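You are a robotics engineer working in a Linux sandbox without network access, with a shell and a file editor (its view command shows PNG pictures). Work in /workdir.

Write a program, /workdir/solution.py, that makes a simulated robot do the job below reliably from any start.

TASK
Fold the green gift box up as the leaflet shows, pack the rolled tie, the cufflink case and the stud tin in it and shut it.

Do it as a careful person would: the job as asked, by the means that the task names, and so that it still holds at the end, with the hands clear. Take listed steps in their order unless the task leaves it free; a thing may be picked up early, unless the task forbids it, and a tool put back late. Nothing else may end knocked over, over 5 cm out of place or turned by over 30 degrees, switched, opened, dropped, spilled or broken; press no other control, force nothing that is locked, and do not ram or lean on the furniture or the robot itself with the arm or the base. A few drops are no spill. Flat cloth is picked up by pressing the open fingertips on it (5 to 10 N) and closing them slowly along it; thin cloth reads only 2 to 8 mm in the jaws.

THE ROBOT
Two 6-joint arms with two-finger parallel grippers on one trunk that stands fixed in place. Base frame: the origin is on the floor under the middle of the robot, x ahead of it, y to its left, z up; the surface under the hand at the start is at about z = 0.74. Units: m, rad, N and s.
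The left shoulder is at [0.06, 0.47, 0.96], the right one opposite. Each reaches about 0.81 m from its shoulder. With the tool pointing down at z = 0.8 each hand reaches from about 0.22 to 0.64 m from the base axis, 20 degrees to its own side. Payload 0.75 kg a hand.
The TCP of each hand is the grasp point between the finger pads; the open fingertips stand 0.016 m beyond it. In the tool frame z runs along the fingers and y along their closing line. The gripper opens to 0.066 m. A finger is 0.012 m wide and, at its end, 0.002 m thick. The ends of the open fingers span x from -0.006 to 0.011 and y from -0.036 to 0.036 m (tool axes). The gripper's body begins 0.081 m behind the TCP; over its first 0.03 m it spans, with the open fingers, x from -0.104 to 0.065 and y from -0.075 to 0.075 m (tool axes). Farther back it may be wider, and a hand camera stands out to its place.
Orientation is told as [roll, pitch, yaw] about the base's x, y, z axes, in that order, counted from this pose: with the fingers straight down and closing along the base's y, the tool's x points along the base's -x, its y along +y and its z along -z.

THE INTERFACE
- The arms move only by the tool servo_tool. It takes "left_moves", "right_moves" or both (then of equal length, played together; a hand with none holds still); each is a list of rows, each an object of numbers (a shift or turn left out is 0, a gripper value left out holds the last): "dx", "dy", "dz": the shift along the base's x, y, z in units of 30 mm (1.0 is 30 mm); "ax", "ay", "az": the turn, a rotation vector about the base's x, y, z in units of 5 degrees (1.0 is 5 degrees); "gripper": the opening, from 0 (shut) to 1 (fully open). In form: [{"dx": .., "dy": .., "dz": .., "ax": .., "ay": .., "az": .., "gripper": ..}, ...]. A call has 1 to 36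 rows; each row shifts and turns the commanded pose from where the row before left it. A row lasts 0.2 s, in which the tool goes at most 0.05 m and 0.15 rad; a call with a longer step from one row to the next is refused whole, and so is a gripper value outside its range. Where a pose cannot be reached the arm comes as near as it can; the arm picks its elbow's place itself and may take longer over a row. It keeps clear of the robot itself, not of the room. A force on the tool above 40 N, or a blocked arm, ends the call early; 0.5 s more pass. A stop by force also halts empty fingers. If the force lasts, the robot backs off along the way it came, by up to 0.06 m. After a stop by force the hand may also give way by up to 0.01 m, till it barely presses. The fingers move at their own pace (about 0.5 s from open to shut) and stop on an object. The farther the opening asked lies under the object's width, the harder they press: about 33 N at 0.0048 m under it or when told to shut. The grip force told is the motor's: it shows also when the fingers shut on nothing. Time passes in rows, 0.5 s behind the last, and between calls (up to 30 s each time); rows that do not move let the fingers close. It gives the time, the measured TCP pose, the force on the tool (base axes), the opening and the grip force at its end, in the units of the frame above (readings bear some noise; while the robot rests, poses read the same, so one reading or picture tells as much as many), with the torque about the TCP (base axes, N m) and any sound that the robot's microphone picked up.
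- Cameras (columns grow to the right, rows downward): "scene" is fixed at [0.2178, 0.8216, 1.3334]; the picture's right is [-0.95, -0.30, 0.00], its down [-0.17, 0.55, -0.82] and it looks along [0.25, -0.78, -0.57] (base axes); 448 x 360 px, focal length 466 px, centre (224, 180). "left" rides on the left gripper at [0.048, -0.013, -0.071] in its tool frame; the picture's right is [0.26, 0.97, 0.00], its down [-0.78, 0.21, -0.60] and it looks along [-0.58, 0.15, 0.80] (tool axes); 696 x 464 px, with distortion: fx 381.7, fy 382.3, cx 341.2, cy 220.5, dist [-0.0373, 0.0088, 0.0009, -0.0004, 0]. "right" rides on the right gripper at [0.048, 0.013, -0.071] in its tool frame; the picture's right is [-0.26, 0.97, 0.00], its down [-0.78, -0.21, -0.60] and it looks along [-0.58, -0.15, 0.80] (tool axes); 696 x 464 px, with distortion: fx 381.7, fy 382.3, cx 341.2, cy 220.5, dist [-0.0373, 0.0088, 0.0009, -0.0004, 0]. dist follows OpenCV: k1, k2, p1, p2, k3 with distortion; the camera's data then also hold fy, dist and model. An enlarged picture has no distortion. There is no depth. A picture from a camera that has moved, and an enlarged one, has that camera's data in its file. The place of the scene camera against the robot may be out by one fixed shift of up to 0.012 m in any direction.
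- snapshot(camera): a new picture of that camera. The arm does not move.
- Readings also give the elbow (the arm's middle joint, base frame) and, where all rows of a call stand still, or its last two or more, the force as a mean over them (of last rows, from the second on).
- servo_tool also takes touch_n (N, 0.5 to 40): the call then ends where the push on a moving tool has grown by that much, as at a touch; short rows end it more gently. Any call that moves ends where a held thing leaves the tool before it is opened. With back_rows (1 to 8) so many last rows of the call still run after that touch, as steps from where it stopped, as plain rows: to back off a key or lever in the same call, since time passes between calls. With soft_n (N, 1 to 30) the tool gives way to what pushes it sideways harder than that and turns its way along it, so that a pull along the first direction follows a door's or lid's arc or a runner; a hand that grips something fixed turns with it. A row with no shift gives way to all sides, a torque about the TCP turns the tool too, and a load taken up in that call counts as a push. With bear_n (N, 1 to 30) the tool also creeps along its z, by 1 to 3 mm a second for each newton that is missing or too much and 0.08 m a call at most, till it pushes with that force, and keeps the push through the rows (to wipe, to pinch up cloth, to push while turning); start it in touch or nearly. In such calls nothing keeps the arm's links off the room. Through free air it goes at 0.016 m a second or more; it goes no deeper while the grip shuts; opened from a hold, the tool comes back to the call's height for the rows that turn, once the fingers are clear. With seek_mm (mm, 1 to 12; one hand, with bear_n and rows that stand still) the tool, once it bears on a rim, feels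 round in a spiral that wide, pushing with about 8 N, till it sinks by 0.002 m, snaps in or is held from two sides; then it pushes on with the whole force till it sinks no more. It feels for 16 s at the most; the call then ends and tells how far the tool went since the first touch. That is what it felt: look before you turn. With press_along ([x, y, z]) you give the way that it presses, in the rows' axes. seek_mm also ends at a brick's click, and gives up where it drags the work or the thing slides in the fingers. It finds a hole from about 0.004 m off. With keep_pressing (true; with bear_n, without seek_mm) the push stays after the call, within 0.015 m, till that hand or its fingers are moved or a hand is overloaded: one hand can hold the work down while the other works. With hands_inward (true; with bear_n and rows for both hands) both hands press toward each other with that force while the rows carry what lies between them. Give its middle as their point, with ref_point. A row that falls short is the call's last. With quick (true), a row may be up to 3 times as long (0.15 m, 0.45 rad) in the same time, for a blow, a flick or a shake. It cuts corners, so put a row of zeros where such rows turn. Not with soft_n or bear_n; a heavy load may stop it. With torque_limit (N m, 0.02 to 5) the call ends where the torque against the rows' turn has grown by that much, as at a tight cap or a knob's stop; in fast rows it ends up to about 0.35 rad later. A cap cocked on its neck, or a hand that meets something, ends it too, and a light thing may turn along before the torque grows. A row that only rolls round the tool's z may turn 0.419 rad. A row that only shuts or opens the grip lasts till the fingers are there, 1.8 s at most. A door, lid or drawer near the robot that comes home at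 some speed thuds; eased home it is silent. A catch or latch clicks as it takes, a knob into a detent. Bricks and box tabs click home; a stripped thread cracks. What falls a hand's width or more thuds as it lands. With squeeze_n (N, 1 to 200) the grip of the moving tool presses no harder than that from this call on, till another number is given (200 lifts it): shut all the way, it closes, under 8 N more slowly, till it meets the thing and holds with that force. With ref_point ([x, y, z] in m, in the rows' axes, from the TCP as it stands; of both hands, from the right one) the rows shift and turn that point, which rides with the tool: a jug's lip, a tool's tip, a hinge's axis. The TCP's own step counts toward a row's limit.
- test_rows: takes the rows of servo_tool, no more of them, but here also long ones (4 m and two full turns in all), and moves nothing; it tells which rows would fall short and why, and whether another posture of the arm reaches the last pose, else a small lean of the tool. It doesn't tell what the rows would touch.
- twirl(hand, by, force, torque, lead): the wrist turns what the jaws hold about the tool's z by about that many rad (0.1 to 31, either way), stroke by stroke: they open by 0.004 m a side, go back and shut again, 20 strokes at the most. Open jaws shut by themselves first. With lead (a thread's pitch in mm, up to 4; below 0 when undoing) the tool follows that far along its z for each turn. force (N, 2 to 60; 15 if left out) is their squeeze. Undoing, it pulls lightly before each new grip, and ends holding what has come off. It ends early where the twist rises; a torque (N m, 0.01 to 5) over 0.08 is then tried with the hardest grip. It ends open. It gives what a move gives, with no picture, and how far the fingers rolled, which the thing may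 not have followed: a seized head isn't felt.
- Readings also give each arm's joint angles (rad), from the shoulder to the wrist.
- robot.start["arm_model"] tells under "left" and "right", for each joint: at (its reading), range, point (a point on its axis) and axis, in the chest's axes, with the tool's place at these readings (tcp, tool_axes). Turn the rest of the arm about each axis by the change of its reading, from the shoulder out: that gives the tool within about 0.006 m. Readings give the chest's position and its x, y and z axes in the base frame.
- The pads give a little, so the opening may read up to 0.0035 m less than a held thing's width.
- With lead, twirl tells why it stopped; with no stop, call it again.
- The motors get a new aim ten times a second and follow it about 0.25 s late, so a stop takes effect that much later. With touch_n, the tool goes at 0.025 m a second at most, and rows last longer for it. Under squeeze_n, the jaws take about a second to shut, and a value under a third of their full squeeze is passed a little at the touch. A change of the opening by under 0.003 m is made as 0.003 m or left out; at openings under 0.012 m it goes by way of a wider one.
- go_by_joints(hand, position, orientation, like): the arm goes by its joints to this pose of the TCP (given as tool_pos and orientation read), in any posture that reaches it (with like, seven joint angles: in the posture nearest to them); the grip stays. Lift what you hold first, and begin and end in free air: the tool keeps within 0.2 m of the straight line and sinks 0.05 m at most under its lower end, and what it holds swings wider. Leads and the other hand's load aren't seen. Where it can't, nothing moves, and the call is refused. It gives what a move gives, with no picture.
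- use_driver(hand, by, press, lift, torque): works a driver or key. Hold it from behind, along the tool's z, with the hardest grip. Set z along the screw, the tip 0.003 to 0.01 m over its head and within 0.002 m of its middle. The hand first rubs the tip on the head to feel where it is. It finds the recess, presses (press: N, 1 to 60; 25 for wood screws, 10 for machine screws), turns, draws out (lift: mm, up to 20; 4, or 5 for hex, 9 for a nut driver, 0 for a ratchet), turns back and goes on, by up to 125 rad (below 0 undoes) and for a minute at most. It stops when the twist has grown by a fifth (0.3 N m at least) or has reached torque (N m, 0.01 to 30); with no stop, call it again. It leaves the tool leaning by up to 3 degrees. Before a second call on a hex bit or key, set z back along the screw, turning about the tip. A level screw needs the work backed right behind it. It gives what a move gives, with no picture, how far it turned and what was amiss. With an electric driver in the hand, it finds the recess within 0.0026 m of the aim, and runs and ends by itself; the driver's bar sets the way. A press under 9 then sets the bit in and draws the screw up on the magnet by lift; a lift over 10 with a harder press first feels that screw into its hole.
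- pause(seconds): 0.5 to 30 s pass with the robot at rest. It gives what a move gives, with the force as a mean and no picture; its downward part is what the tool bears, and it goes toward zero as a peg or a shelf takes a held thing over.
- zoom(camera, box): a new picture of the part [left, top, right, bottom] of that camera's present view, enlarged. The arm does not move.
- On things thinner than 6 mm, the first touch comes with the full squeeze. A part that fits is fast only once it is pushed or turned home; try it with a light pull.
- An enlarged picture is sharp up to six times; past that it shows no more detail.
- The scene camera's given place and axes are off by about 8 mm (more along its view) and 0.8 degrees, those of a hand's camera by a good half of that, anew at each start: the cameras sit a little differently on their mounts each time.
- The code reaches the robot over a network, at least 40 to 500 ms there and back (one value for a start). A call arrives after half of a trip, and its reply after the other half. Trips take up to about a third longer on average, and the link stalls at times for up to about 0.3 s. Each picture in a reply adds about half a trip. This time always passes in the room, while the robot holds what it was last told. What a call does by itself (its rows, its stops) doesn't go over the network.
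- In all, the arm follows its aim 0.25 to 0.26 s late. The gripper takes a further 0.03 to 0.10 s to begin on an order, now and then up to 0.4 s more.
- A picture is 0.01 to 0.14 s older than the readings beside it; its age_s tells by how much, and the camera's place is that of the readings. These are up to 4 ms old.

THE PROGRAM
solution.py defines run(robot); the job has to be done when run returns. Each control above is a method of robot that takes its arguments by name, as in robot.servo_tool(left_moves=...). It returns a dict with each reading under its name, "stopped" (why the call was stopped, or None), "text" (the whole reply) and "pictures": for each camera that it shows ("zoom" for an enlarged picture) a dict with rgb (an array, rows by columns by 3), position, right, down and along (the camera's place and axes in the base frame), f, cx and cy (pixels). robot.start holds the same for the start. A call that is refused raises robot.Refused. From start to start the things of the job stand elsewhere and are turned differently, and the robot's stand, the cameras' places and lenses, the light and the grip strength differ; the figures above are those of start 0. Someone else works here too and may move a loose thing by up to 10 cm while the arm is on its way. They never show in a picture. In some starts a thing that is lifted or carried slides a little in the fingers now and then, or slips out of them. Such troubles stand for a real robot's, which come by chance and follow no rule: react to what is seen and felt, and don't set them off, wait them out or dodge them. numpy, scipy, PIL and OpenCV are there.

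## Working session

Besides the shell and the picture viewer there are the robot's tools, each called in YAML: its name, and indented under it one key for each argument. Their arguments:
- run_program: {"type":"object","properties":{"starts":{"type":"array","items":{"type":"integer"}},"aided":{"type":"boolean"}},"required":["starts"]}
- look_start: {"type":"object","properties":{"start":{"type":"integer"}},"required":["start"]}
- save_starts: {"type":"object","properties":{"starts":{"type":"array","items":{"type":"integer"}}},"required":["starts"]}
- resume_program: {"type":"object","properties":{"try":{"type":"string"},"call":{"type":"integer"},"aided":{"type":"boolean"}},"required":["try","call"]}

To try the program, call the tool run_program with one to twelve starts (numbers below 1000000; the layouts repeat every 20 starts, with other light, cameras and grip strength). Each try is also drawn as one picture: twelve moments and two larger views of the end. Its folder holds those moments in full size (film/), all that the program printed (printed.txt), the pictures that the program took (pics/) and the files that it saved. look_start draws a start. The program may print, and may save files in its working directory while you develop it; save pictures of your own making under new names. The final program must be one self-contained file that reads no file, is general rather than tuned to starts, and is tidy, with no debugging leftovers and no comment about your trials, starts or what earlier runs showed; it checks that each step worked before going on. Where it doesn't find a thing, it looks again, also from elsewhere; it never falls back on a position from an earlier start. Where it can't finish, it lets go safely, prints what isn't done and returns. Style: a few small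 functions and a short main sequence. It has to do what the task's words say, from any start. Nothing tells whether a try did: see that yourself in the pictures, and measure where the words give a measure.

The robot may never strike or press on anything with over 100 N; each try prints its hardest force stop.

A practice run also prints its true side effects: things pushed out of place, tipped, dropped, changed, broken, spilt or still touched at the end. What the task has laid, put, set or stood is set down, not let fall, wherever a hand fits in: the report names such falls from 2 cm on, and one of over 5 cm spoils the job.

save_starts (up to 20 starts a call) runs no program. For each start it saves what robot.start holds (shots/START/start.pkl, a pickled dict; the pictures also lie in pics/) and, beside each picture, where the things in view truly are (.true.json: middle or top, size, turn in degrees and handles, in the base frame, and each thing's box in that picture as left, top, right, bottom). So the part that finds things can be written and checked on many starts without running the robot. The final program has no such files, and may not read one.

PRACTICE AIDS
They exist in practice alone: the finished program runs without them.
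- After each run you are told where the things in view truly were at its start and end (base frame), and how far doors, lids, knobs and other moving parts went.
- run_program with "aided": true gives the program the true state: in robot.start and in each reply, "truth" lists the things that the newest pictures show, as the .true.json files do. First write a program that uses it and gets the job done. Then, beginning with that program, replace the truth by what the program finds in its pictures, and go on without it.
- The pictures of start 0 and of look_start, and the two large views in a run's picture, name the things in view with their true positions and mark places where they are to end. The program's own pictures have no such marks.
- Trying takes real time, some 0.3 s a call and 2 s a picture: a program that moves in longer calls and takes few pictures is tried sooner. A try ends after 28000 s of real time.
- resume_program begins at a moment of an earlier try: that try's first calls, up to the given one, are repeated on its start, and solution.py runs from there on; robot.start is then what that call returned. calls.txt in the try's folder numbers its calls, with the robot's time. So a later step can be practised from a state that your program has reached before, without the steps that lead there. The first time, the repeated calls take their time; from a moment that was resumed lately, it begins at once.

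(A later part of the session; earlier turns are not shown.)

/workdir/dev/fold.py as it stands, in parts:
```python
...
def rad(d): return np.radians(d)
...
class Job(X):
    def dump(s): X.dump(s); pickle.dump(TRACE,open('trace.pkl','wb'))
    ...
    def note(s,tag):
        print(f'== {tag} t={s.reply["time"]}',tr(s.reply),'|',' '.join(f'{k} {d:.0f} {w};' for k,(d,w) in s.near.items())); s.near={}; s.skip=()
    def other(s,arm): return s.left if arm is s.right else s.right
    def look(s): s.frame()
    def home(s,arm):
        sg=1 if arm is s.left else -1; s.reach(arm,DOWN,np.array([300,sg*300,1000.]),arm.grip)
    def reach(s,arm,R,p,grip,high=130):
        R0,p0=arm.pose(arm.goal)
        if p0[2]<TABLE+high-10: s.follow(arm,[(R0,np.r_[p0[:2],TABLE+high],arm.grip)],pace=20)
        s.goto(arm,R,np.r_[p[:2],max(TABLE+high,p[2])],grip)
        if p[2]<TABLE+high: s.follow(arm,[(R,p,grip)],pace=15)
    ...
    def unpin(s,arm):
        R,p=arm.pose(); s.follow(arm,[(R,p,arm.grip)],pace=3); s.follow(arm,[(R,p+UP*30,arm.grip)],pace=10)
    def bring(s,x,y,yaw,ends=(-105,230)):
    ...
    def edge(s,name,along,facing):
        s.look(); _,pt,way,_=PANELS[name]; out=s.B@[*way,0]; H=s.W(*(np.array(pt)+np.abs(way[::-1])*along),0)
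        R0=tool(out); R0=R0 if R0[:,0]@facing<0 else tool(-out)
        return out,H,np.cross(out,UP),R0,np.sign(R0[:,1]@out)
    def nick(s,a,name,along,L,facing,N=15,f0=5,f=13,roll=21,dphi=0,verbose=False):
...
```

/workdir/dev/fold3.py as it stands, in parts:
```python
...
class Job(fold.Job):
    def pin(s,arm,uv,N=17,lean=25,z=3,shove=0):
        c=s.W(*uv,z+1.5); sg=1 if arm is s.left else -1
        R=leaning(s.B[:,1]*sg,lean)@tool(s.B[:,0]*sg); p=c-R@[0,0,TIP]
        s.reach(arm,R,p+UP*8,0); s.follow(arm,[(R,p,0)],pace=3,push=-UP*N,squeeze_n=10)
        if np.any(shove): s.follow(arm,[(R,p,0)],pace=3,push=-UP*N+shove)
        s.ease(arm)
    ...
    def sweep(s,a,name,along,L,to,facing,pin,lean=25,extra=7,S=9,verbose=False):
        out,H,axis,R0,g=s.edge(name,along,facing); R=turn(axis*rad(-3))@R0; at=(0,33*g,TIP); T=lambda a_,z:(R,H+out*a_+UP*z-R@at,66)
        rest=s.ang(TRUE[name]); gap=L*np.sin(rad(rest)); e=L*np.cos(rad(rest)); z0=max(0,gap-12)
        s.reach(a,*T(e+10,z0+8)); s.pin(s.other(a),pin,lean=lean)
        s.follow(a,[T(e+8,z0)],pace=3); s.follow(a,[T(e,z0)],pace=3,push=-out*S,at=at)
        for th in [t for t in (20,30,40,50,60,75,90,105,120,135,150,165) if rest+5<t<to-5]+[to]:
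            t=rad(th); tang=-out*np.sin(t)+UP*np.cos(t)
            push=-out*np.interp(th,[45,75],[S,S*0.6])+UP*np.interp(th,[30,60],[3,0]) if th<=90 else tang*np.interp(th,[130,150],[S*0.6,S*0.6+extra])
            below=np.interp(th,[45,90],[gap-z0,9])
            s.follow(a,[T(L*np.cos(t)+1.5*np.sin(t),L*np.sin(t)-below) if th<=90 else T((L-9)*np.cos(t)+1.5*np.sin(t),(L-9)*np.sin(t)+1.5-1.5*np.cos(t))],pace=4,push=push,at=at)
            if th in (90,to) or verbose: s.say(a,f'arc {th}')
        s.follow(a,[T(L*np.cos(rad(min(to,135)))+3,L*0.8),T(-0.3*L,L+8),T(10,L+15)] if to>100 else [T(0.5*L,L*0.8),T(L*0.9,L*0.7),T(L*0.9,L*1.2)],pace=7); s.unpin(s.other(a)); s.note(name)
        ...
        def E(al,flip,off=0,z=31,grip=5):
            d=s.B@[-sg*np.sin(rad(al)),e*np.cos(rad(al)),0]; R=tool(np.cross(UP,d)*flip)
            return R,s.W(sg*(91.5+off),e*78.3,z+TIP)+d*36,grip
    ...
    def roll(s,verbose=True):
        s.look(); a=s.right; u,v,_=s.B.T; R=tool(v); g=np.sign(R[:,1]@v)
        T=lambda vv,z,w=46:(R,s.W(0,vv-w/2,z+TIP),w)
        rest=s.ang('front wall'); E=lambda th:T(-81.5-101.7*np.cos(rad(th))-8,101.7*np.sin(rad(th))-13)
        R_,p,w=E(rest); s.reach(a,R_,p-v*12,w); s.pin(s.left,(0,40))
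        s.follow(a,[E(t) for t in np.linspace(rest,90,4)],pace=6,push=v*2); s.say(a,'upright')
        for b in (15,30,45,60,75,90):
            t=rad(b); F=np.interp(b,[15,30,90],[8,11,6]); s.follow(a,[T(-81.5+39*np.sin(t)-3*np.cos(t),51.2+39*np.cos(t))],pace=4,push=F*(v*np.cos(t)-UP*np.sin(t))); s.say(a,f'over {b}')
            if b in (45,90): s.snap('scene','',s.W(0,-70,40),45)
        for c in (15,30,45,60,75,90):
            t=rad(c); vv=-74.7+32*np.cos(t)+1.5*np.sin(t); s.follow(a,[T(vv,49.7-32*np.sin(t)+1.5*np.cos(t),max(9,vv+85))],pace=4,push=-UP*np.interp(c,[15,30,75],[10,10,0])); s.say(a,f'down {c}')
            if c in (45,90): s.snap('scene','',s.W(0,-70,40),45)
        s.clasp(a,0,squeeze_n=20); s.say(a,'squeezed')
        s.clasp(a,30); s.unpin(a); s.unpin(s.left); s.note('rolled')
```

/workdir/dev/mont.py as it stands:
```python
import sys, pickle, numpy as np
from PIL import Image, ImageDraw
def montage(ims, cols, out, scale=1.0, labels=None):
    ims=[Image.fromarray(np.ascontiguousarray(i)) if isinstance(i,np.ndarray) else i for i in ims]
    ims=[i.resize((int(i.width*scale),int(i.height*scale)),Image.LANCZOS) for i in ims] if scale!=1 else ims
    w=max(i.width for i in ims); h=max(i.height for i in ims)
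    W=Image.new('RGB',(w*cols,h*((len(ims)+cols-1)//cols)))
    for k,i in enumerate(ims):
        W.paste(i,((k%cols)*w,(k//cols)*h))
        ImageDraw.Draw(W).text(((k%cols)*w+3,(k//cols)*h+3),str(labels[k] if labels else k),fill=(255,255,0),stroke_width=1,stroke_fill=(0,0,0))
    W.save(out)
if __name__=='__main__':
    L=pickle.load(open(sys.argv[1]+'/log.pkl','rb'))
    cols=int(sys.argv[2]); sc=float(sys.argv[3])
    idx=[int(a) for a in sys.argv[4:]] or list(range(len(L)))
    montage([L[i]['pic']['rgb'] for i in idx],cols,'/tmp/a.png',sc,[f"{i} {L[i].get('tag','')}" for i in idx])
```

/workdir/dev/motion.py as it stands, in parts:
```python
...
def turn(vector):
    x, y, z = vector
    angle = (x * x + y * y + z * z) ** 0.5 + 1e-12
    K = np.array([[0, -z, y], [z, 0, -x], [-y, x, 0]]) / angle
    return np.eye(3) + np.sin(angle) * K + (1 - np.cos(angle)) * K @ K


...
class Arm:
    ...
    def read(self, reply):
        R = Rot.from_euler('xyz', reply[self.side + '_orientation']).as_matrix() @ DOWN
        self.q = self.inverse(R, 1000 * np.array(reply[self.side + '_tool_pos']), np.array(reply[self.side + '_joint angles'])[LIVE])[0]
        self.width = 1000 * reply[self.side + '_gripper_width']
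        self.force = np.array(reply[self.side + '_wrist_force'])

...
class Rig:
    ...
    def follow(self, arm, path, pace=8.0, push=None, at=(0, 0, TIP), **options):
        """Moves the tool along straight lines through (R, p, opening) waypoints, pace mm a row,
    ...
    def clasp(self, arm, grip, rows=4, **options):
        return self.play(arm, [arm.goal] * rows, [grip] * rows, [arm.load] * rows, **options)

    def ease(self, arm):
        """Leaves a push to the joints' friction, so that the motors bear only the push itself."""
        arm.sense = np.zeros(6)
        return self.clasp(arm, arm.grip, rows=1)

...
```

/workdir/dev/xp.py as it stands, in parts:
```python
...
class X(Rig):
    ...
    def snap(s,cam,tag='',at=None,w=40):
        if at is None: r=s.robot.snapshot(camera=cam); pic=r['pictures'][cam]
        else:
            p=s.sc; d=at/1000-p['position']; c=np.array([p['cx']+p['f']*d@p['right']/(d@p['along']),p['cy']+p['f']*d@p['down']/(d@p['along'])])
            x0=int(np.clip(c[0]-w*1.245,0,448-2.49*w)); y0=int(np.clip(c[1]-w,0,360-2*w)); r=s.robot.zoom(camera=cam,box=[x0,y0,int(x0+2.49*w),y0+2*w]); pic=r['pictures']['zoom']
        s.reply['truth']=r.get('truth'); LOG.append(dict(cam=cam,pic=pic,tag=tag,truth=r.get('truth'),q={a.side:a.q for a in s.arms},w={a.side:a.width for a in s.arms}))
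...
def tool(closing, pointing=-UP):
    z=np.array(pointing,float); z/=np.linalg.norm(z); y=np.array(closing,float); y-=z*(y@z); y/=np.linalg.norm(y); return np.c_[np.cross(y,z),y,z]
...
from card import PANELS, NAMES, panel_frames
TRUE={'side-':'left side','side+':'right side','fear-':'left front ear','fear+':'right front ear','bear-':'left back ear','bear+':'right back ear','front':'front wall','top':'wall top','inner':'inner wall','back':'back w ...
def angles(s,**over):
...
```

```bash
cd /workdir; ls runs | tail -2; cat runs/043*/out.txt | cut -c1-260
```

```text
042_start18
043_start18
== start t=733.4 box [0.36, 0.041, 0.742] -2.0 tilt 0 LFe=78.2 LBe=79.5 RBe=78.0 FW=-1.1 | 
down [  -3.3 -190.5    0.1] [  -3.1 -124.7    4.1] w 66.0 g 0 F [-4.8 -6.9 12.5]  | box [0.36, 0.041, 0.742] -2.0 tilt 0 LS=66.9 RS=81.3 LFe=78.2 RFe=76.9 LBe=79.5 RBe=78.0 FW=-1.1 
pin [-2.5 38.7  5.9] [-2.5 38.7  5.9] w 0.0 g 9 F [-1.5  5.4 17.1]  | box [0.362, 0.036, 0.741] -2.0 tilt 0 LS=66.9 RS=81.3 LFe=78.2 RFe=76.9 LBe=79.4 RBe=78.0 
STOP [  -2.6 -188.1    0.1] [  -1.  -122.4    3.9] w 65.8 g 1 F [3.9 3.5 3.8] stopped in row 4 (right hand): the force on the tool passed its limit at 40 N (the readings are from after the stop); the commanded pose is now the measured one | box [0.362, 0.036, 
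pushed [  -2.6 -188.1    0.1] [  -1.  -122.4    3.9] w 65.8 g 1 F [3.9 3.5 3.8] stopped in row 4 (right hand): the force on the tool passed its limit at 40 N (the readings are from after the stop); the commanded pose is now the measured one | box [0.362, 0.036
squeezed [  -1.  -178.5    0.5] [  -0.2 -135.6    2.9] w 43.0 g 6 F [ 2.  -0.7  2.9]  | box [0.364, 0.045, 0.742] -2.0 tilt 0 LS=66.9 RS=81.3 LFe=78.2 RFe=76.8 LBe=79.3 RBe=77.9 IW=1.1 
lift [  -2.8 -145.1   17.5] [  -3.  -121.5   20.2] w 23.8 g 0 F [ 0.  -0.2 -5.3]  | box [0.365, 0.067, 0.742] -3.0 tilt 0 LS=66.9 RS=81.3 LFe=78.1 RFe=76.8 LBe=79.2 RBe=77.8 WT=1.3 IW=1.4 
lift [  -5.  -133.1   26.3] [  -5.  -133.1   26.3] w 0.0 g 0 F [-1.1 -1.  -7.1]  | box [0.365, 0.067, 0.741] -3.0 tilt 0 LS=66.9 RS=81.3 LFe=78.1 RFe=76.8 LBe=79.2 RBe=77.8 WT=1.3 IW=1.4 
lift [  -4.3 -129.7   37.1] [  -4.3 -129.7   37.1] w 0.0 g 0 F [-0.2 -1.5 -6.5]  | box [0.365, 0.067, 0.741] -3.0 tilt 0 LS=66.9 RS=81.3 LFe=78.1 RFe=76.8 LBe=79.2 RBe=77.8 WT=1.3 IW=1.4 
lift [  -4.8 -126.6   45.4] [  -4.8 -126.6   45.4] w 0.0 g 0 F [-0.9 -1.6 -6.8]  | box [0.365, 0.067, 0.741] -3.0 tilt 0 LS=66.9 RS=81.3 LFe=78.1 RFe=76.8 LBe=79.2 RBe=77.8 WT=1.3 IW=1.4 
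lift [  -3.8 -122.1   55.1] [  -3.8 -122.1   55.1] w 0.0 g 0 F [-0.9 -1.4 -6.5]  | box [0.365, 0.067, 0.741] -3.0 tilt 0 LS=66.9 RS=81.3 LFe=78.1 RFe=76.8 LBe=79.2 RBe=77.8 WT=1.3 IW=1.4 
lift [  -5.1 -116.4   63.6] [  -5.1 -116.4   63.6] w 0.0 g 0 F [-0.8 -1.1 -6.3]  | box [0.365, 0.067, 0.741] -3.0 tilt 0 LS=66.9 RS=81.3 LFe=78.1 RFe=76.8 LBe=79.2 RBe=77.8 WT=1.3 IW=1.4 
PRY front w 43.0 0.0 F [-0.8 -1.1 -6.3] [-2.1  0.8  0.8] box [0.365, 0.067, 0.741] -3.0 tilt 0 LS=66.9 RS=81.3 LFe=78.1 RFe=76.8 LBe=79.2 RBe=77.8 WT=1.3 IW=1.4
== pried t=781.3 box [0.365, 0.067, 0.742] -3.0 tilt 0 LS=66.9 RS=81.3 LFe=78.1 RFe=76.8 LBe=79.2 RBe=77.8 WT=1.3 IW=1.4 | l-card 17 finger/bear+; r-card 19 finger/fear+;
arc 20 [   1.3 -174.9   35.1] [   1.9 -109.    38.9] w 66.0 g 0 F [ -1.8 -11.9  -3.7]  | box [0.367, 0.066, 0.741] -3.0 tilt 0 LS=66.9 RS=81.3 LFe=78.1 RFe=76.8 LBe=79.2 RBe=77.8 FW=8.2 WT=14.5 IW=13.7 
arc 30 [   1.6 -163.2   52.8] [  1.6 -97.3  57. ] w 66.0 g 0 F [-0.2 -7.4 -5.1]  | box [0.367, 0.066, 0.741] -3.0 tilt 0 LS=66.9 RS=81.3 LFe=78.1 RFe=76.8 LBe=79.2 RBe=77.8 FW=15.3 WT=24.6 IW=14.2 
arc 40 [   0.7 -152.5   66.4] [  0.5 -86.7  71.1] w 66.0 g 0 F [ -4.6 -13.5   0.3]  | box [0.367, 0.066, 0.741] -3.0 tilt 0 LS=66.9 RS=81.3 LFe=78.1 RFe=76.8 LBe=79.2 RBe=77.8 FW=26.3 WT=25.2 IW=12.1 
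arc 50 [  -0.5 -138.9   78.9] [ -0.4 -73.1  83.7] w 66.0 g 0 F [ -6.6 -15.4   0.9]  | box [0.367, 0.066, 0.741] -3.0 tilt 0 LS=66.9 RS=81.3 LFe=78.1 RFe=76.8 LBe=79.2 RBe=77.8 FW=38.9 WT=23.6 IW=10.6 
arc 60 [  -0.9 -126.2   85.1] [ -1.2 -60.4  89.4] w 66.0 g 0 F [ -8.  -15.9   1.9]  | box [0.367, 0.066, 0.741] -3.0 tilt 0 LS=66.9 RS=80.1 LFe=78.1 RFe=78.2 LBe=79.2 RBe=77.8 FW=47.7 WT=23.6 IW=10.6 
arc 75 [  -1.1 -103.8   91.2] [ -0.9 -38.   95.3] w 66.0 g 0 F [ -9.1 -16.4   0.8]  | box [0.367, 0.066, 0.741] -3.0 tilt 0 LS=66.9 RS=78.0 LFe=78.1 RFe=82.5 LBe=79.2 RBe=77.8 FW=64.3 WT=21.3 IW=8.8 
STOP [  7.8 -91.3  92.6] [  7.2 -25.4  95.1] w 66.0 g 0 F [ 8.6 10.3  2.5] stopped in row 7 (right hand): the force on the tool passed its limit at 40 N (the readings are from after the stop) (hand on the other arm); the commanded pose is now the measured one 
arc 90 [  7.8 -91.3  92.6] [  7.2 -25.4  95.1] w 66.0 g 0 F [ 8.6 10.3  2.5] stopped in row 7 (right hand): the force on the tool passed its limit at 40 N (the readings are from after the stop) (hand on the other arm); the commanded pose is now the measured on
STOP [ 13.8 -81.   90.8] [ 14.3 -19.7  92.7] w 61.3 g 0 F [4.9 6.8 1.6] stopped in row 7 (right hand): the force on the tool passed its limit at 40 N (the readings are from after the stop) (hand on the other arm); the commanded pose is now the measured one | b
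arc 100 [ 13.8 -81.   90.8] [ 14.3 -19.7  92.7] w 61.3 g 0 F [4.9 6.8 1.6] stopped in row 7 (right hand): the force on the tool passed its limit at 40 N (the readings are from after the stop) (hand on the other arm); the commanded pose is now the measured one 
== front t=822.7 box [0.376, 0.083, 0.742] -3.0 tilt 0 LS=66.9 RS=77.9 LFe=78.7 RFe=77.3 LBe=79.1 RBe=77.7 FW=38.2 WT=10.3 IW=1.3 | l-card 10 finger/bear+; r-card 17 finger/inner; hands 2 d405/finger;
upright [  -1.5 -132.4   86.2] [ -1.6 -86.5  86.4] w 45.9 g 0 F [ -8.5 -15.1   1.1]  | box [0.377, 0.083, 0.741] -3.0 tilt 0 LS=66.9 RS=76.8 LFe=86.7 RFe=87.8 LBe=79.1 RBe=77.7 FW=83.5 WT=15.2 IW=4.3 
over 15 [  -3.5 -113.1   85.4] [ -3.9 -67.5  86. ] w 45.6 g 0 F [ -8.5 -18.5   0.5]  | box [0.377, 0.083, 0.741] -3.0 tilt 0 LS=67.3 RS=76.8 LFe=99.3 RFe=103.9 LBe=79.1 RBe=77.7 FW=93.3 WT=16.8 IW=5.2 
over 30 [  -3.9 -102.8   80.5] [ -4.1 -57.1  81.2] w 45.7 g 0 F [ -6.7 -19.3   3. ]  | box [0.377, 0.083, 0.741] -3.0 tilt 0 LS=68.1 RS=76.4 LFe=105.9 RFe=118.3 LBe=79.1 RBe=77.7 FW=95.5 WT=24.2 IW=10.3 
over 45 [   2.4 -100.9   81.4] [  1.5 -55.2  81.6] w 45.7 g 0 F [-11.8 -34.6  12.8]  | box [0.378, 0.084, 0.741] -3.0 tilt 0 LS=68.2 RS=76.2 LFe=106.5 RFe=120.1 LBe=79.1 RBe=77.7 FW=95.8 WT=23.4 IW=10.0 
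STOP [  5.2 -99.7  81.6] [  4.1 -54.   81.9] w 45.7 g 0 F [5.5 8.4 2.6] stopped in row 3 (right hand): the force on the tool passed its limit at 40 N (the readings are from after the stop) (hand on the other arm); the commanded pose is now the measured one | b
over 60 [  5.2 -99.7  81.6] [  4.1 -54.   81.9] w 45.7 g 0 F [5.5 8.4 2.6] stopped in row 3 (right hand): the force on the tool passed its limit at 40 N (the readings are from after the stop) (hand on the other arm); the commanded pose is now the measured one 
over 75 [  8.1 -95.5  69.6] [  8.4 -49.6  69.9] w 45.9 g 0 F [ -8.7 -30.4  16.6]  | box [0.382, 0.09, 0.741] -3.0 tilt 0 LS=68.5 RS=75.3 LFe=112.7 RFe=128.7 LBe=79.1 RBe=77.7 FW=97.4 WT=32.0 IW=11.9 
over 90 [ 10.  -93.9  64.9] [ 10.4 -47.9  65.4] w 46.0 g 0 F [ -8.5 -28.1  19.3]  | box [0.383, 0.091, 0.741] -3.0 tilt 0 LS=69.2 RS=74.6 LFe=117.1 RFe=129.5 LBe=79.1 RBe=77.7 FW=97.8 WT=38.7 IW=12.0 
down 15 [ 12.6 -90.2  59.5] [ 12.9 -47.1  60.4] w 43.2 g 0 F [ -6.3 -23.6  25. ]  | box [0.384, 0.092, 0.741] -3.0 tilt 0 LS=71.5 RS=73.7 LFe=123.7 RFe=129.3 LBe=79.1 RBe=77.7 FW=98.2 WT=48.2 IW=11.7 
down 30 [ 12.3 -88.7  58.8] [ 12.6 -48.7  60. ] w 40.0 g 0 F [ 7.8 12.   8.7]  | box [0.384, 0.092, 0.741] -3.0 tilt 0 LS=72.2 RS=73.4 LFe=122.6 RFe=121.4 LBe=79.1 RBe=77.7 FW=97.0 WT=51.3 IW=10.2 
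down 45 [ 12.8 -84.8  61. ] [ 13.  -51.2  62.3] w 33.6 g 0 F [ 8.9 17.4  2.4]  | box [0.384, 0.092, 0.741] -3.0 tilt 0 LS=72.2 RS=73.4 LFe=116.2 RFe=115.1 LBe=79.1 RBe=77.7 FW=96.0 WT=48.0 IW=7.9 
down 60 [ 15.4 -83.5  61.1] [ 15.4 -56.1  62.3] w 27.4 g 0 F [ 8.  16.5  2.1]  | box [0.384, 0.092, 0.741] -3.0 tilt 0 LS=72.2 RS=73.3 LFe=111.2 RFe=110.4 LBe=79.1 RBe=77.7 FW=95.4 WT=43.1 IW=6.2 
down 75 [ 18.3 -83.3  60.4] [ 18.3 -63.7  61.4] w 19.6 g 0 F [10.7 16.8 -0.2]  | box [0.384, 0.092, 0.741] -3.0 tilt 0 LS=72.2 RS=73.3 LFe=104.7 RFe=104.6 LBe=79.1 RBe=77.7 FW=94.2 WT=34.2 IW=3.4 
down 90 [ 18.1 -78.1  53.1] [ 18.4 -64.6  54.1] w 13.5 g 1 F [14.8 13.7 26.8]  | box [0.384, 0.092, 0.741] -3.0 tilt 0 LS=71.6 RS=71.7 LFe=117.4 RFe=117.4 LBe=79.1 RBe=77.7 FW=97.3 WT=47.5 IW=1.5 
squeezed [ 18.1 -71.4  55.5] [ 18.1 -71.4  55.5] w 0.0 g 14 F [12.4 11.5 28.5]  | box [0.384, 0.092, 0.742] -3.0 tilt 0 LS=71.0 RS=71.1 LFe=101.1 RFe=101.1 LBe=79.1 RBe=77.7 FW=89.6 WT=43.4 IW=1.1 
== rolled t=872.2 box [0.384, 0.117, 0.742] -5.0 tilt 0 LS=65.7 RS=66.4 LFe=82.7 RFe=82.8 LBe=79.0 RBe=77.6 FW=75.2 WT=27.3 IW=1.1 | l-card 18 finger/bear+; r-card -1 finger/inner; hands 1 d405/rail;
```

```bash
cd /workdir
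cat > dev/fold4.py <<'E'
"""aided physics development, fourth edition"""
from fold3 import *
import fold3
class Job(fold3.Job):
    def strip(s,a,name,L,facing,pin,to=95,lean=35,S=11,verbose=False):
        out,H,axis,R0,g=s.edge(name,0,facing); R=turn(axis*rad(-3))@R0; at=(0,33*g,TIP); T=lambda a_,z:(R,H+out*a_+UP*z-R@at,66)
        s.reach(a,*T(L+7,8)); s.follow(a,[T(L+7,0)],pace=2,push=-UP*7,at=at); s.ease(a); s.pin(s.other(a),pin,lean=lean)
        s.follow(a,[T(L,0)],pace=2,push=-UP*6-out*S,at=at); s.say(a,'pushed')
        for th in [t for t in (5,10,20,30,45,60,75,90) if t<to-4]+[to]:
            t=rad(th); below=np.interp(th,[45,90],[0,9])
            s.follow(a,[T(L*np.cos(t)+1.5*np.sin(t),L*np.sin(t)-below)],pace=4,push=-out*np.interp(th,[45,75],[S,S*0.4])+UP*np.interp(th,[0,10,30,60],[0,2,2,0]),at=at)
            if verbose: s.say(a,f'arc {th}')
        s.follow(a,[T(0.5*L,L*0.8),T(L*0.95,L*0.6),T(L*0.95,L*1.1)],pace=9); s.note(name)
    def roll(s,verbose=True):
        s.look(); a=s.right; u,v,_=s.B.T; R=tool(v)
        T=lambda vv,z,w=46:(R,s.W(0,vv-w/2,z+TIP),w)
        rest=s.ang('front wall')+s.ang('wall top')/2; E=lambda th:T(-81.5-101.7*np.cos(rad(th))-8,101.7*np.sin(rad(th))-13)
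        R_,p,w=E(rest); s.reach(a,R_,p-v*12,w)
        s.follow(a,[E(t) for t in np.linspace(rest,90,4)],pace=6,push=v*2); s.say(a,'upright')
        for b in (15,30,45,60,75,90):
            t=rad(b); F=np.interp(b,[15,30,90],[8,11,6]); s.follow(a,[T(-78+39*np.sin(t)-3*np.cos(t),51.2+39*np.cos(t))],pace=4,push=F*(v*np.cos(t)-UP*np.sin(t))); s.say(a,f'over {b}')
            if b in (45,90): s.snap('scene','',s.W(0,-70,40),45)
        for c in (15,30,45,60,75,90):
            t=rad(c); vv=-74.7+32*np.cos(t)+1.5*np.sin(t); s.follow(a,[T(vv,49.7-32*np.sin(t)+1.5*np.cos(t),max(9,vv+85))],pace=4,push=-UP*np.interp(c,[15,30,75],[10,10,0])); s.say(a,f'down {c}')
            if c in (45,90): s.snap('scene','',s.W(0,-70,40),45)
        s.clasp(a,0,squeeze_n=20); s.say(a,'squeezed')
        s.clasp(a,30); s.unpin(a); s.unpin(s.left); s.note('rolled')
E
cat > solution.py <<'E'
import sys,os; sys.path.insert(0,'/workdir/dev')
from fold4 import *
def run(robot):
    r=Job(robot); L,R=r.left,r.right
    r.bring(350,0,0); r.home(L)
    r.strip(R,'front',101.7,U,(0,60),verbose=True)
    r.snap('scene','',r.W(0,-70,40),45)
    r.roll()
    r.home(R); r.home(L); r.snap('scene','',r.W(0,0,0),70)
    r.dump()
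E
```

```text
(no output)
```

resume_program:
  try: "041_start18"
  call: 304
  aided: true

```text
start 18: the program ran to its end; ended at 856 s after 60 calls; force stops 2, the hardest at 45 N; side effects: none; picture: runs/044_start18/film.png
truly, at the start (base frame, m): green gift box middle [0.387, 0.006, 0.741], turned -13.0 degrees; rolled tie middle [0.572, -0.323, 0.757], turned 171.0 degrees; green gift box inside top [0.387, 0.007, 0.743], turned -13.0 degrees; cufflink case middle [0.317, -0.36, 0.753], turned 135.0 degrees; stud tin middle [0.565, -0.128, 0.751], turned -126.0 degrees; green gift box left side middle [0.274, 0.033, 0.741], turned to 0.0 degrees (shut 90.0, open 0.0); green gift box left front ear middle [0.25, -0.072, 0.741], turned to -0.0 degrees (shut 90.0, open 0.0); green gift box left back ear middle [0.299, 0.135, 0.741], turned to 0.0 degrees (shut 90.0, open 0.0); green gift box inner wall middle [0.35, -0.15, 0.741], turned to 0.0 degrees (shut 90.0, open 0.0); green gift box front wall middle [0.362, -0.097, 0.741], turned to -0.0 degrees (shut 90.0, open 0.0); green gift box back wall middle [0.411, 0.109, 0.741], turned to -0.0 degrees (shut 90.0, open 0.0); green gift box wall top middle [0.356, -0.124, 0.741], turned to -0.0 degrees (shut 90.0, open 0.0); green gift box right side middle [0.499, -0.021, 0.741], turned to 0.0 degrees (shut 90.0, open 0.0); green gift box left lid wing middle [0.333, 0.234, 0.741], turned to 0.0 degrees (shut 90.0, open 0.0); green gift box right front ear middle [0.474, -0.125, 0.741], turned to -0.0 degrees (shut 90.0, open 0.0); green gift box lid middle [0.434, 0.207, 0.741], turned to 0.0 degrees (shut 90.0, open 0.0)
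truly, at the end (base frame, m): green gift box middle [0.353, -0.003, 0.742], turned -1.0 degrees; rolled tie middle [0.572, -0.323, 0.757], turned 171.0 degrees; green gift box inside top [0.353, -0.001, 0.743], turned -1.0 degrees; cufflink case middle [0.317, -0.36, 0.753], turned 135.0 degrees; stud tin middle [0.565, -0.128, 0.751], turned -126.0 degrees; green gift box lid flap middle [0.356, 0.299, 0.742], turned to -0.1 degrees (shut 90.0, open 0.0); green gift box left lid wing middle [0.25, 0.208, 0.742], turned to 0.2 degrees (shut 90.0, open 0.0); green gift box lid middle [0.355, 0.203, 0.742], turned to 0.0 degrees (shut 90.0, open 0.0); green gift box inner wall middle [0.352, -0.163, 0.742], turned to -0.3 degrees (shut 90.0, open 0.0); green gift box left front ear middle [0.279, -0.086, 0.774], turned to 78.1 degrees (shut 90.0, open 0.0); green gift box wall top middle [0.352, -0.136, 0.742], turned to -0.4 degrees (shut 90.0, open 0.0); green gift box left back ear middle [0.277, 0.086, 0.773], turned to 67.6 degrees (shut 90.0, open 0.0); green gift box right lid wing middle [0.461, 0.205, 0.742], turned to 0.2 degrees (shut 90.0, open 0.0); green gift box front wall middle [0.352, -0.109, 0.742], turned to 0.5 degrees (shut 90.0, open 0.0); green gift box back wall middle [0.354, 0.103, 0.741], turned to -0.0 degrees (shut 90.0, open 0.0); green gift box right front ear middle [0.419, -0.088, 0.77], turned to 76.8 degrees (shut 90.0, open 0.0)
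truly, parts that move: green gift box left side turns from 90 (shut) to 0 (open) degrees: 0 at the start, 0 to 68.4 on the way, 68.4 at the end; green gift box left front ear turns from 90 (shut) to 0 (open) degrees: -0 at the start, -0 to 78.2 on the way, 78.1 at the end; green gift box left back ear turns from 90 (shut) to 0 (open) degrees: 0 at the start, 0 to 79.5 on the way, 67.6 at the end; green gift box inner wall turns from 90 (shut) to 0 (open) degrees: 0 at the start, -0.3 to 5.9 on the way, -0.3 at the end; green gift box front wall turns from 90 (shut) to 0 (open) degrees: -0 at the start, -1.1 to 2.8 on the way, 0.5 at the end; green gift box back wall turns from 90 (shut) to 0 (open) degrees: -0 at the start, -0 to 0.2 on the way, -0 at the end; green gift box wall top turns from 90 (shut) to 0 (open) degrees: -0 at the start, -0.4 to 6.3 on the way, -0.4 at the end; green gift box right side turns from 90 (shut) to 0 (open) degrees: 0 at the start, 0 to 81.3 on the way, 81.3 at the end
```

```bash
cd /workdir; cat runs/044*/out.txt | sed 's/LBe=[0-9.]* RBe=[0-9.]*//; s/stopped in row.*measured one/STOPPED/; s/tilt 0//' | cut -c1-230; python3 dev/mont.py runs/044_start18 3 0.9
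```

```text
== dragged 55 [-12.8 -43.8] t=750.4 box [0.352, -0.005, 0.742] -1.0  LS=68.4 RS=81.3 LFe=78.1 RFe=76.8  | l-card -1 finger/bear-;
== brought t=750.4 box [0.352, -0.005, 0.742] -1.0  LS=68.4 RS=81.3 LFe=78.1 RFe=76.8  | 
pushed [   0.7 -181.4    1.3] [   1.1 -115.6    5.4] w 66.0 g 1 F [-11.  -23.4   5.6]  | box [0.353, -0.004, 0.741] -1.0  LS=68.4 RS=81.3 LFe=78.1 RFe=76.8  
arc 5 [   1.2 -181.1    5.9] [   1.3 -115.2    9. ] w 66.0 g 1 F [ -1.6 -12.3  -8.1]  | box [0.353, -0.003, 0.741] -1.0  LS=68.4 RS=81.3 LFe=78.1 RFe=76.8  FW=1.6 WT=1.1 IW=0.8 
arc 10 [   1.6 -179.3   16.7] [   1.7 -113.3   20. ] w 66.0 g 1 F [ -2.5 -13.   -6.9]  | box [0.353, -0.003, 0.741] -1.0  LS=68.4 RS=81.3 LFe=78.1 RFe=76.8  FW=2.8 WT=6.3 IW=5.9 
arc 20 [   1.  -161.5   39.5] [  0.4 -96.2  44.8] w 65.5 g 0 F [-0.2 -1.3 -6.5]  | box [0.353, -0.003, 0.741] -1.0  LS=68.4 RS=81.3 LFe=78.1 RFe=76.8  
arc 30 [   0.5 -154.6   54.8] [ -0.5 -89.4  60.4] w 65.5 g 0 F [-0.7 -0.4 -7.9]  | box [0.353, -0.003, 0.741] -1.0  LS=68.4 RS=81.3 LFe=78.1 RFe=76.8  
arc 45 [  -1.  -138.6   75.1] [ -1.7 -73.3  80.3] w 65.5 g 0 F [-1.  -0.8 -5.6]  | box [0.353, -0.003, 0.741] -1.0  LS=68.4 RS=81.3 LFe=78.1 RFe=76.8  
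arc 60 [  -0.2 -123.    86.2] [ -0.9 -57.7  91. ] w 65.5 g 0 F [ -6.9 -10.1   0.4]  | box [0.353, -0.003, 0.741] -1.0  LS=68.4 RS=81.3 LFe=78.1 RFe=76.8  
arc 75 [   1.  -102.2   91.3] [  0.5 -36.8  95.3] w 65.5 g 0 F [ -8.2 -10.3   0.2]  | box [0.353, -0.003, 0.741] -1.0  LS=68.4 RS=81.3 LFe=78.1 RFe=76.8  
arc 90 [ -0.3 -76.5  90.2] [ -0.6 -11.1  94.1] w 65.5 g 0 F [ -7.1 -11.6  -0.2]  | box [0.353, -0.003, 0.741] -1.0  LS=68.4 RS=81.3 LFe=78.1 RFe=76.8  
arc 95 [  0.3 -68.   89.7] [ 0.2 -2.6 93.6] w 65.5 g 0 F [ -7.9 -11.9  -0.3]  | box [0.353, -0.003, 0.741] -1.0  LS=68.4 RS=81.3 LFe=78.1 RFe=76.8  
== front t=800.5 box [0.353, -0.003, 0.741] -1.0  LS=68.4 RS=81.3 LFe=78.1 RFe=76.8  | r-card 18 finger/fear+; l-card 19 finger/bear+;
STOP [  -2.4 -252.4   -0.1] [  -1.8 -205.9    0.2] w 46.5 g 1 F [-3.3 -1.1  2.2] STOPPED | box [0.353, -0.003, 0.741] -1.0  LS=68.4 RS=81.3 LFe=78.1 RFe=76.8  
STOP [  -1.3 -250.2   -0.1] [  -1.2 -201.2   -0.2] w 49.0 g 0 F [ 0.7 -0.4  7.1] STOPPED | box [0.353, -0.003, 0.742] -1.0  LS=68.4 RS=81.3 LFe=78.1 RFe=76.8  
upright [  -1.3 -250.2   -0.1] [  -1.2 -201.2   -0.2] w 49.0 g 0 F [ 0.7 -0.4  7.1] STOPPED | box [0.353, -0.003, 0.742] -1.0  LS=68.4 RS=81.3 LFe=78.1 RFe=76.8  
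over 15 [  -6.4 -108.7   83.3] [ -5.9 -62.3  84.2] w 46.4 g 0 F [ -8.2 -10.    1. ]  | box [0.353, -0.003, 0.741] -1.0  LS=68.4 RS=81.3 LFe=78.1 RFe=76.8  
over 30 [  -9.1 -100.1   75.1] [ -8.7 -53.7  75.8] w 46.4 g 0 F [-7.3 -9.3  1.7]  | box [0.353, -0.003, 0.741] -1.0  LS=68.4 RS=81.3 LFe=78.1 RFe=76.8  
over 45 [ -6.4 -96.   65.8] [ -6.  -49.6  65.8] w 46.4 g 0 F [ -7.7 -11.4   0.8]  | box [0.353, -0.003, 0.741] -1.0  LS=68.4 RS=81.3 LFe=78.1 RFe=76.8  
over 60 [ -5.4 -93.1  56.3] [ -5.1 -46.7  55.6] w 46.4 g 0 F [ -6.5 -10.2   0.8]  | box [0.353, -0.003, 0.741] -1.0  LS=68.4 RS=81.3 LFe=78.1 RFe=76.8  
over 75 [ -4.2 -91.2  46.1] [ -3.9 -44.8  45.3] w 46.4 g 0 F [-5.7 -8.7  3.2]  | box [0.353, -0.003, 0.741] -1.0  LS=68.4 RS=81.3 LFe=78.1 RFe=76.8  
over 90 [ -3.5 -89.9  36.8] [ -3.2 -43.5  36. ] w 46.4 g 0 F [-5.2 -6.9  2.4]  | box [0.353, -0.003, 0.741] -1.0  LS=68.4 RS=81.3 LFe=78.1 RFe=76.8  
down 15 [ -4.2 -96.4  22.3] [ -3.6 -53.1  20.8] w 43.3 g 0 F [1.1 2.3 3.6]  | box [0.353, -0.003, 0.741] -1.0  LS=68.4 RS=81.3 LFe=78.1 RFe=76.8  
down 30 [ -5.  -95.9  13.8] [ -4.6 -57.5  12.5] w 38.5 g 0 F [1.4 2.1 3.4]  | box [0.353, -0.003, 0.741] -1.0  LS=68.4 RS=81.3 LFe=78.1 RFe=76.8  
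down 45 [ -3.3 -94.1  10.6] [ -2.9 -60.3   9.7] w 33.8 g 0 F [1.5 2.9 2.9]  | box [0.353, -0.003, 0.742] -1.0  LS=68.4 RS=81.3 LFe=78.1 RFe=76.8  
down 60 [ -1.8 -93.9   7.9] [ -1.5 -66.    7.2] w 27.9 g 0 F [ 5.9  9.5 -5.5]  | box [0.353, -0.003, 0.742] -1.0  LS=68.4 RS=81.3 LFe=78.1 RFe=76.8  
down 75 [ -0.3 -91.1   8.1] [ -0.1 -70.5   7.7] w 20.6 g 0 F [ 8.2 11.2 -5.2]  | box [0.353, -0.003, 0.742] -1.0  LS=68.4 RS=81.3 LFe=78.1 RFe=76.8  
down 90 [  0.1 -89.4   9.2] [  0.1 -77.7   9. ] w 11.7 g 0 F [ 7.9 10.6 -4.7]  | box [0.353, -0.003, 0.742] -1.0  LS=68.4 RS=81.3 LFe=78.1 RFe=76.8  
squeezed [  0.3 -84.2   9.4] [  0.3 -84.2   9.4] w 0.0 g 16 F [ 5.4  7.6 -4.8]  | box [0.353, -0.003, 0.742] -1.0  LS=68.4 RS=81.3 LFe=78.1 RFe=76.8  
== rolled t=842.4 box [0.353, -0.003, 0.742] -1.0  LS=68.4 RS=81.3 LFe=78.1 RFe=76.8  | r-card 18 finger/fear+;
```

```bash
cd /workdir
cat > solution.py <<'E'
import sys,os; sys.path.insert(0,'/workdir/dev')
from fold4 import *
def run(robot):
    r=Job(robot); L,R=r.left,r.right
    r.home(L)
    r.nick(R,'inner',0,46.7,U,f=14); r.note('nicked')
    r.strip(R,'front',101.7,U,(0,60),verbose=True)
    r.snap('scene','',r.W(0,-70,40),45)
    if r.ang('front wall')>15: r.roll()
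    r.home(R); r.home(L); r.snap('scene','',r.W(0,0,0),70)
    r.dump()
E
grep -n "750.4" runs/044_start18/calls.txt
cat > dev/show.sh <<'E'
cat /workdir/runs/$1*/out.txt | sed 's/stopped in row.*measured one/STOPPED/; s/tilt 0//; s/box \[\([0-9.-]*\), \([0-9.-]*\), 0.74[0-9]\]/[\1 \2]/; s/  */ /g' | sed "${2:-}" | cut -c1-${3:-220}
E
```

```text
311:311 750.4 s servo_tool
```

resume_program:
  try: "044_start18"
  call: 311
  aided: true

```text
start 18: the program ran to its end; ended at 836 s after 37 calls; force stops 0; side effects: none; picture: runs/045_start18/film.png
truly, at the start (base frame, m): green gift box middle [0.387, 0.006, 0.741], turned -13.0 degrees; rolled tie middle [0.572, -0.323, 0.757], turned 171.0 degrees; green gift box inside top [0.387, 0.007, 0.743], turned -13.0 degrees; cufflink case middle [0.317, -0.36, 0.753], turned 135.0 degrees; stud tin middle [0.565, -0.128, 0.751], turned -126.0 degrees; green gift box left side middle [0.274, 0.033, 0.741], turned to 0.0 degrees (shut 90.0, open 0.0); green gift box left front ear middle [0.25, -0.072, 0.741], turned to -0.0 degrees (shut 90.0, open 0.0); green gift box left back ear middle [0.299, 0.135, 0.741], turned to 0.0 degrees (shut 90.0, open 0.0); green gift box inner wall middle [0.35, -0.15, 0.741], turned to 0.0 degrees (shut 90.0, open 0.0); green gift box front wall middle [0.362, -0.097, 0.741], turned to -0.0 degrees (shut 90.0, open 0.0); green gift box back wall middle [0.411, 0.109, 0.741], turned to -0.0 degrees (shut 90.0, open 0.0); green gift box wall top middle [0.356, -0.124, 0.741], turned to -0.0 degrees (shut 90.0, open 0.0); green gift box right side middle [0.499, -0.021, 0.741], turned to 0.0 degrees (shut 90.0, open 0.0); green gift box left lid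 wing middle [0.333, 0.234, 0.741], turned to 0.0 degrees (shut 90.0, open 0.0); green gift box right front ear middle [0.474, -0.125, 0.741], turned to -0.0 degrees (shut 90.0, open 0.0); green gift box lid middle [0.434, 0.207, 0.741], turned to 0.0 degrees (shut 90.0, open 0.0)
truly, at the end (base frame, m): green gift box middle [0.356, 0.02, 0.742], turned -1.0 degrees; rolled tie middle [0.572, -0.323, 0.757], turned 171.0 degrees; green gift box inside top [0.356, 0.022, 0.743], turned -1.0 degrees; cufflink case middle [0.317, -0.36, 0.753], turned 135.0 degrees; stud tin middle [0.565, -0.128, 0.751], turned -126.0 degrees; green gift box lid flap middle [0.36, 0.322, 0.742], turned to -0.1 degrees (shut 90.0, open 0.0); green gift box left lid wing middle [0.253, 0.231, 0.742], turned to 0.2 degrees (shut 90.0, open 0.0); green gift box lid middle [0.359, 0.226, 0.742], turned to 0.0 degrees (shut 90.0, open 0.0); green gift box left back ear middle [0.28, 0.11, 0.773], turned to 67.6 degrees (shut 90.0, open 0.0); green gift box inner wall middle [0.354, -0.14, 0.743], turned to -1.1 degrees (shut 90.0, open 0.0); green gift box right lid wing middle [0.464, 0.228, 0.742], turned to 0.2 degrees (shut 90.0, open 0.0); green gift box back wall middle [0.357, 0.126, 0.742], turned to -0.0 degrees (shut 90.0, open 0.0); green gift box wall top middle [0.354, -0.113, 0.742], turned to 3.5 degrees (shut 90.0, open 0.0); green gift box left front ear middle [0.281, -0.063, 0.774], turned to 78.0 degrees (shut 90.0, open 0.0); green gift box right back ear middle [0.426, 0.104, 0.769], turned to 75.9 degrees (shut 90.0, open 0.0); green gift box front wall middle [0.355, -0.086, 0.742], turned to 0.4 degrees (shut 90.0, open 0.0)
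truly, parts that move: green gift box left side turns from 90 (shut) to 0 (open) degrees: 0 at the start, 0 to 68.4 on the way, 68.4 at the end; green gift box left front ear turns from 90 (shut) to 0 (open) degrees: -0 at the start, -0 to 78.2 on the way, 78 at the end; green gift box left back ear turns from 90 (shut) to 0 (open) degrees: 0 at the start, 0 to 79.5 on the way, 67.6 at the end; green gift box inner wall turns from 90 (shut) to 0 (open) degrees: 0 at the start, -1.2 to 13.8 on the way, -1.1 at the end; green gift box front wall turns from 90 (shut) to 0 (open) degrees: -0 at the start, -1.1 to 2.6 on the way, 0.4 at the end; green gift box back wall turns from 90 (shut) to 0 (open) degrees: -0 at the start, -0 to 0.2 on the way, -0 at the end; green gift box wall top turns from 90 (shut) to 0 (open) degrees: -0 at the start, -0 to 13.5 on the way, 3.5 at the end; green gift box right side turns from 90 (shut) to 0 (open) degrees: 0 at the start, 0 to 81.3 on the way, 81.3 at the end
```

```bash
cd /workdir; sh dev/show.sh 045 's/LBe=[0-9.]* RBe=[0-9.]*//'; python3 dev/mont.py runs/045_start18 3 0.9
```

```text
NICK inner {'N': 15, 'f0': 5, 'f': 14, 'dphi': 0} w 58.9 53.6 top 13.8 rest 0.9 [0.354 0.02] -1.0 tilt
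== nicked t=778.9 [0.354 0.02] -1.0 LS=68.4 RS=81.3 LFe=78.0 RFe=76.7  IW=0.9 | r-card 14 finger/fear+;
pushed [ 0.9 -184.6 0.4] [ 1.6 -118.5 3.9] w 66.1 g 0 F [ -8.5 -25.6 6.2] | [0.356 0.018] -1.0 LS=68.4 RS=81.3 LFe=78.0 RFe=76.7  
arc 5 [ 1.1 -184.5 4.7] [ 1.7 -118.6 7.6] w 66.0 g 0 F [ -1. -15.1 -7.6] | [0.357 0.019] -1.0 LS=68.4 RS=81.3 LFe=78.0 RFe=76.7  FW=2.0 
arc 10 [ 1.4 -183.2 14.4] [ 2. -117.1 17.4] w 66.1 g 0 F [ -2.6 -17.3 -5.6] | [0.357 0.019] -1.0 LS=68.4 RS=81.3 LFe=78.0 RFe=76.7  FW=2.6 WT=5.6 IW=5.3 
arc 20 [ -2.4 -161.8 39.4] [ -2.5 -96.2 44.7] w 65.8 g 0 F [-0.1 1.1 -5.8] | [0.357 0.019] -1.0 LS=68.4 RS=81.3 LFe=78.0 RFe=76.7  WT=3.4 IW=-1.2 
arc 30 [ -2.1 -153.7 54.6] [ -2.4 -88.1 60.4] w 65.8 g 0 F [-0.1 -1.2 -6.7] | [0.357 0.019] -1.0 LS=68.4 RS=81.3 LFe=78.0 RFe=76.7  WT=3.4 IW=-1.2 
arc 45 [ -2.2 -138.3 75. ] [ -2.6 -72.7 80.6] w 65.8 g 0 F [-0.9 -0.9 -6.5] | [0.357 0.018] -1.0 LS=68.4 RS=81.3 LFe=78.0 RFe=76.7  WT=3.4 IW=-1.2 
arc 60 [ -1. -123.2 86.1] [ -1.2 -57.6 91.1] w 65.8 g 0 F [ -7.8 -10.2 0.6] | [0.357 0.018] -1.0 LS=68.4 RS=81.3 LFe=78.0 RFe=76.7  WT=3.5 IW=-1.2 
arc 75 [ -0.3 -103.4 91.1] [ -0.7 -37.7 95.2] w 65.8 g 0 F [ -8.3 -11.5 1.2] | [0.358 0.018] -1.0 LS=68.4 RS=81.3 LFe=78.0 RFe=76.7  WT=3.5 IW=-1.2 
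arc 90 [ -0.4 -76.1 90.9] [ -0.7 -10.4 94.9] w 65.8 g 0 F [ -8.2 -13.3 0.7] | [0.358 0.018] -1.0 LS=68.4 RS=81.3 LFe=78.0 RFe=76.7  WT=3.5 IW=-1.2 
arc 95 [ -0.1 -67.6 90.2] [-0.2 -1.9 94.2] w 65.8 g 0 F [ -8.3 -13. -0.3] | [0.358 0.018] -1.0 LS=68.4 RS=81.3 LFe=78.0 RFe=76.7  WT=3.5 IW=-1.2 
== front t=822.9 [0.358 0.018] -1.0 LS=68.4 RS=81.3 LFe=78.0 RFe=76.7  WT=3.5 IW=-1.2 | r-card 18 finger/fear+; l-card 19 finger/bear+;
```

```bash
cd /workdir; python3 - <<'E'
s=open('dev/fold4.py').read()
old=s[s.index("        for th in [t for t in (5,10"):s.index("        s.follow(a,[T(0.5*L,L*0.8)")]
new='''        E=lambda th:T(L*np.cos(rad(th))+1.5*np.sin(rad(th)),L*np.sin(rad(th))-np.interp(th,[45,90],[0,9]))
        s.follow(a,[E(t) for t in (10,20,30,45)],pace=4,push=-out*S+UP*2,at=at); s.say(a,'45')
        s.follow(a,[E(t) for t in (60,75,90,to)],pace=5,push=-out*S*0.4,at=at); s.say(a,'top')
'''
s=s.replace(old,new); open('dev/fold4.py','w').write(s)
E
cat > solution.py <<'E'
import sys,os; sys.path.insert(0,'/workdir/dev')
from fold4 import *
def run(robot):
    r=Job(robot); L,R=r.left,r.right
    r.home(L)
    for i in range(3):
        r.nick(R,'inner',0,46.7,U,f=14,roll=34); r.note('nicked')
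        r.strip(R,'front',101.7,U,(0,60),to=105)
        if r.ang('front wall')>15: r.roll(); break
        r.unpin(L); r.home(L)
    r.home(R); r.home(L); r.snap('scene','',r.W(0,0,0),70)
    r.dump()
E
```

```text
(no output)
```

resume_program:
  try: "044_start18"
  call: 311
  aided: true

```text
start 18: the program ran to its end; ended at 873 s after 55 calls; force stops 4, the hardest at 49 N; side effects: none; picture: runs/046_start18/film.png
truly, at the start (base frame, m): green gift box middle [0.387, 0.006, 0.741], turned -13.0 degrees; rolled tie middle [0.572, -0.323, 0.757], turned 171.0 degrees; green gift box inside top [0.387, 0.007, 0.743], turned -13.0 degrees; cufflink case middle [0.317, -0.36, 0.753], turned 135.0 degrees; stud tin middle [0.565, -0.128, 0.751], turned -126.0 degrees; green gift box left side middle [0.274, 0.033, 0.741], turned to 0.0 degrees (shut 90.0, open 0.0); green gift box left front ear middle [0.25, -0.072, 0.741], turned to -0.0 degrees (shut 90.0, open 0.0); green gift box left back ear middle [0.299, 0.135, 0.741], turned to 0.0 degrees (shut 90.0, open 0.0); green gift box inner wall middle [0.35, -0.15, 0.741], turned to 0.0 degrees (shut 90.0, open 0.0); green gift box front wall middle [0.362, -0.097, 0.741], turned to -0.0 degrees (shut 90.0, open 0.0); green gift box back wall middle [0.411, 0.109, 0.741], turned to -0.0 degrees (shut 90.0, open 0.0); green gift box wall top middle [0.356, -0.124, 0.741], turned to -0.0 degrees (shut 90.0, open 0.0); green gift box right side middle [0.499, -0.021, 0.741], turned to 0.0 degrees (shut 90.0, open 0.0); green gift box left lid wing middle [0.333, 0.234, 0.741], turned to 0.0 degrees (shut 90.0, open 0.0); green gift box right front ear middle [0.474,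 -0.125, 0.741], turned to -0.0 degrees (shut 90.0, open 0.0); green gift box lid middle [0.434, 0.207, 0.741], turned to 0.0 degrees (shut 90.0, open 0.0)
truly, at the end (base frame, m): green gift box middle [0.367, 0.056, 0.742], turned -1.0 degrees; rolled tie middle [0.572, -0.323, 0.757], turned 171.0 degrees; green gift box inside top [0.367, 0.057, 0.743], turned -1.0 degrees; cufflink case middle [0.317, -0.36, 0.753], turned 135.0 degrees; stud tin middle [0.565, -0.128, 0.751], turned -126.0 degrees; green gift box left lid wing middle [0.267, 0.267, 0.742], turned to 0.2 degrees (shut 90.0, open 0.0); green gift box lid middle [0.372, 0.262, 0.742], turned to 0.0 degrees (shut 90.0, open 0.0); green gift box lid flap middle [0.374, 0.358, 0.742], turned to -0.1 degrees (shut 90.0, open 0.0); green gift box left back ear middle [0.297, 0.146, 0.77], turned to 67.6 degrees (shut 90.0, open 0.0); green gift box back wall middle [0.37, 0.161, 0.742], turned to -0.0 degrees (shut 90.0, open 0.0); green gift box right back ear middle [0.44, 0.139, 0.77], turned to 75.8 degrees (shut 90.0, open 0.0); green gift box right lid wing middle [0.478, 0.262, 0.742], turned to 0.2 degrees (shut 90.0, open 0.0); green gift box inner wall middle [0.365, -0.049, 0.811], turned to 23.3 degrees (shut 90.0, open 0.0); green gift box wall top middle [0.365, -0.053, 0.785], turned to 23.1 degrees (shut 90.0, open 0.0); green gift box left side middle [0.271, 0.058, 0.765], turned to 78.1 degrees (shut 90.0, open 0.0); green gift box left front ear middle [0.297, -0.026, 0.771], turned to 79.8 degrees (shut 90.0, open 0.0)
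truly, parts that move: green gift box left side turns from 90 (shut) to 0 (open) degrees: 0 at the start, 0 to 78.2 on the way, 78.1 at the end; green gift box left front ear turns from 90 (shut) to 0 (open) degrees: -0 at the start, -0 to 131.7 on the way, 79.8 at the end; green gift box left back ear turns from 90 (shut) to 0 (open) degrees: 0 at the start, 0 to 67.6 on the way, 67.6 at the end; green gift box inner wall turns from 90 (shut) to 0 (open) degrees: 0 at the start, 0 to 44.3 on the way, 23.3 at the end; green gift box front wall turns from 90 (shut) to 0 (open) degrees: -0 at the start, -0.3 to 98.2 on the way, 56.1 at the end; green gift box back wall turns from 90 (shut) to 0 (open) degrees: -0 at the start, -0 to 0.2 on the way, -0 at the end; green gift box wall top turns from 90 (shut) to 0 (open) degrees: -0 at the start, -1.4 to 46.5 on the way, 23.1 at the end; green gift box right side turns from 90 (shut) to 0 (open) degrees: 0 at the start, 0 to 81.3 on the way, 78.4 at the end
```

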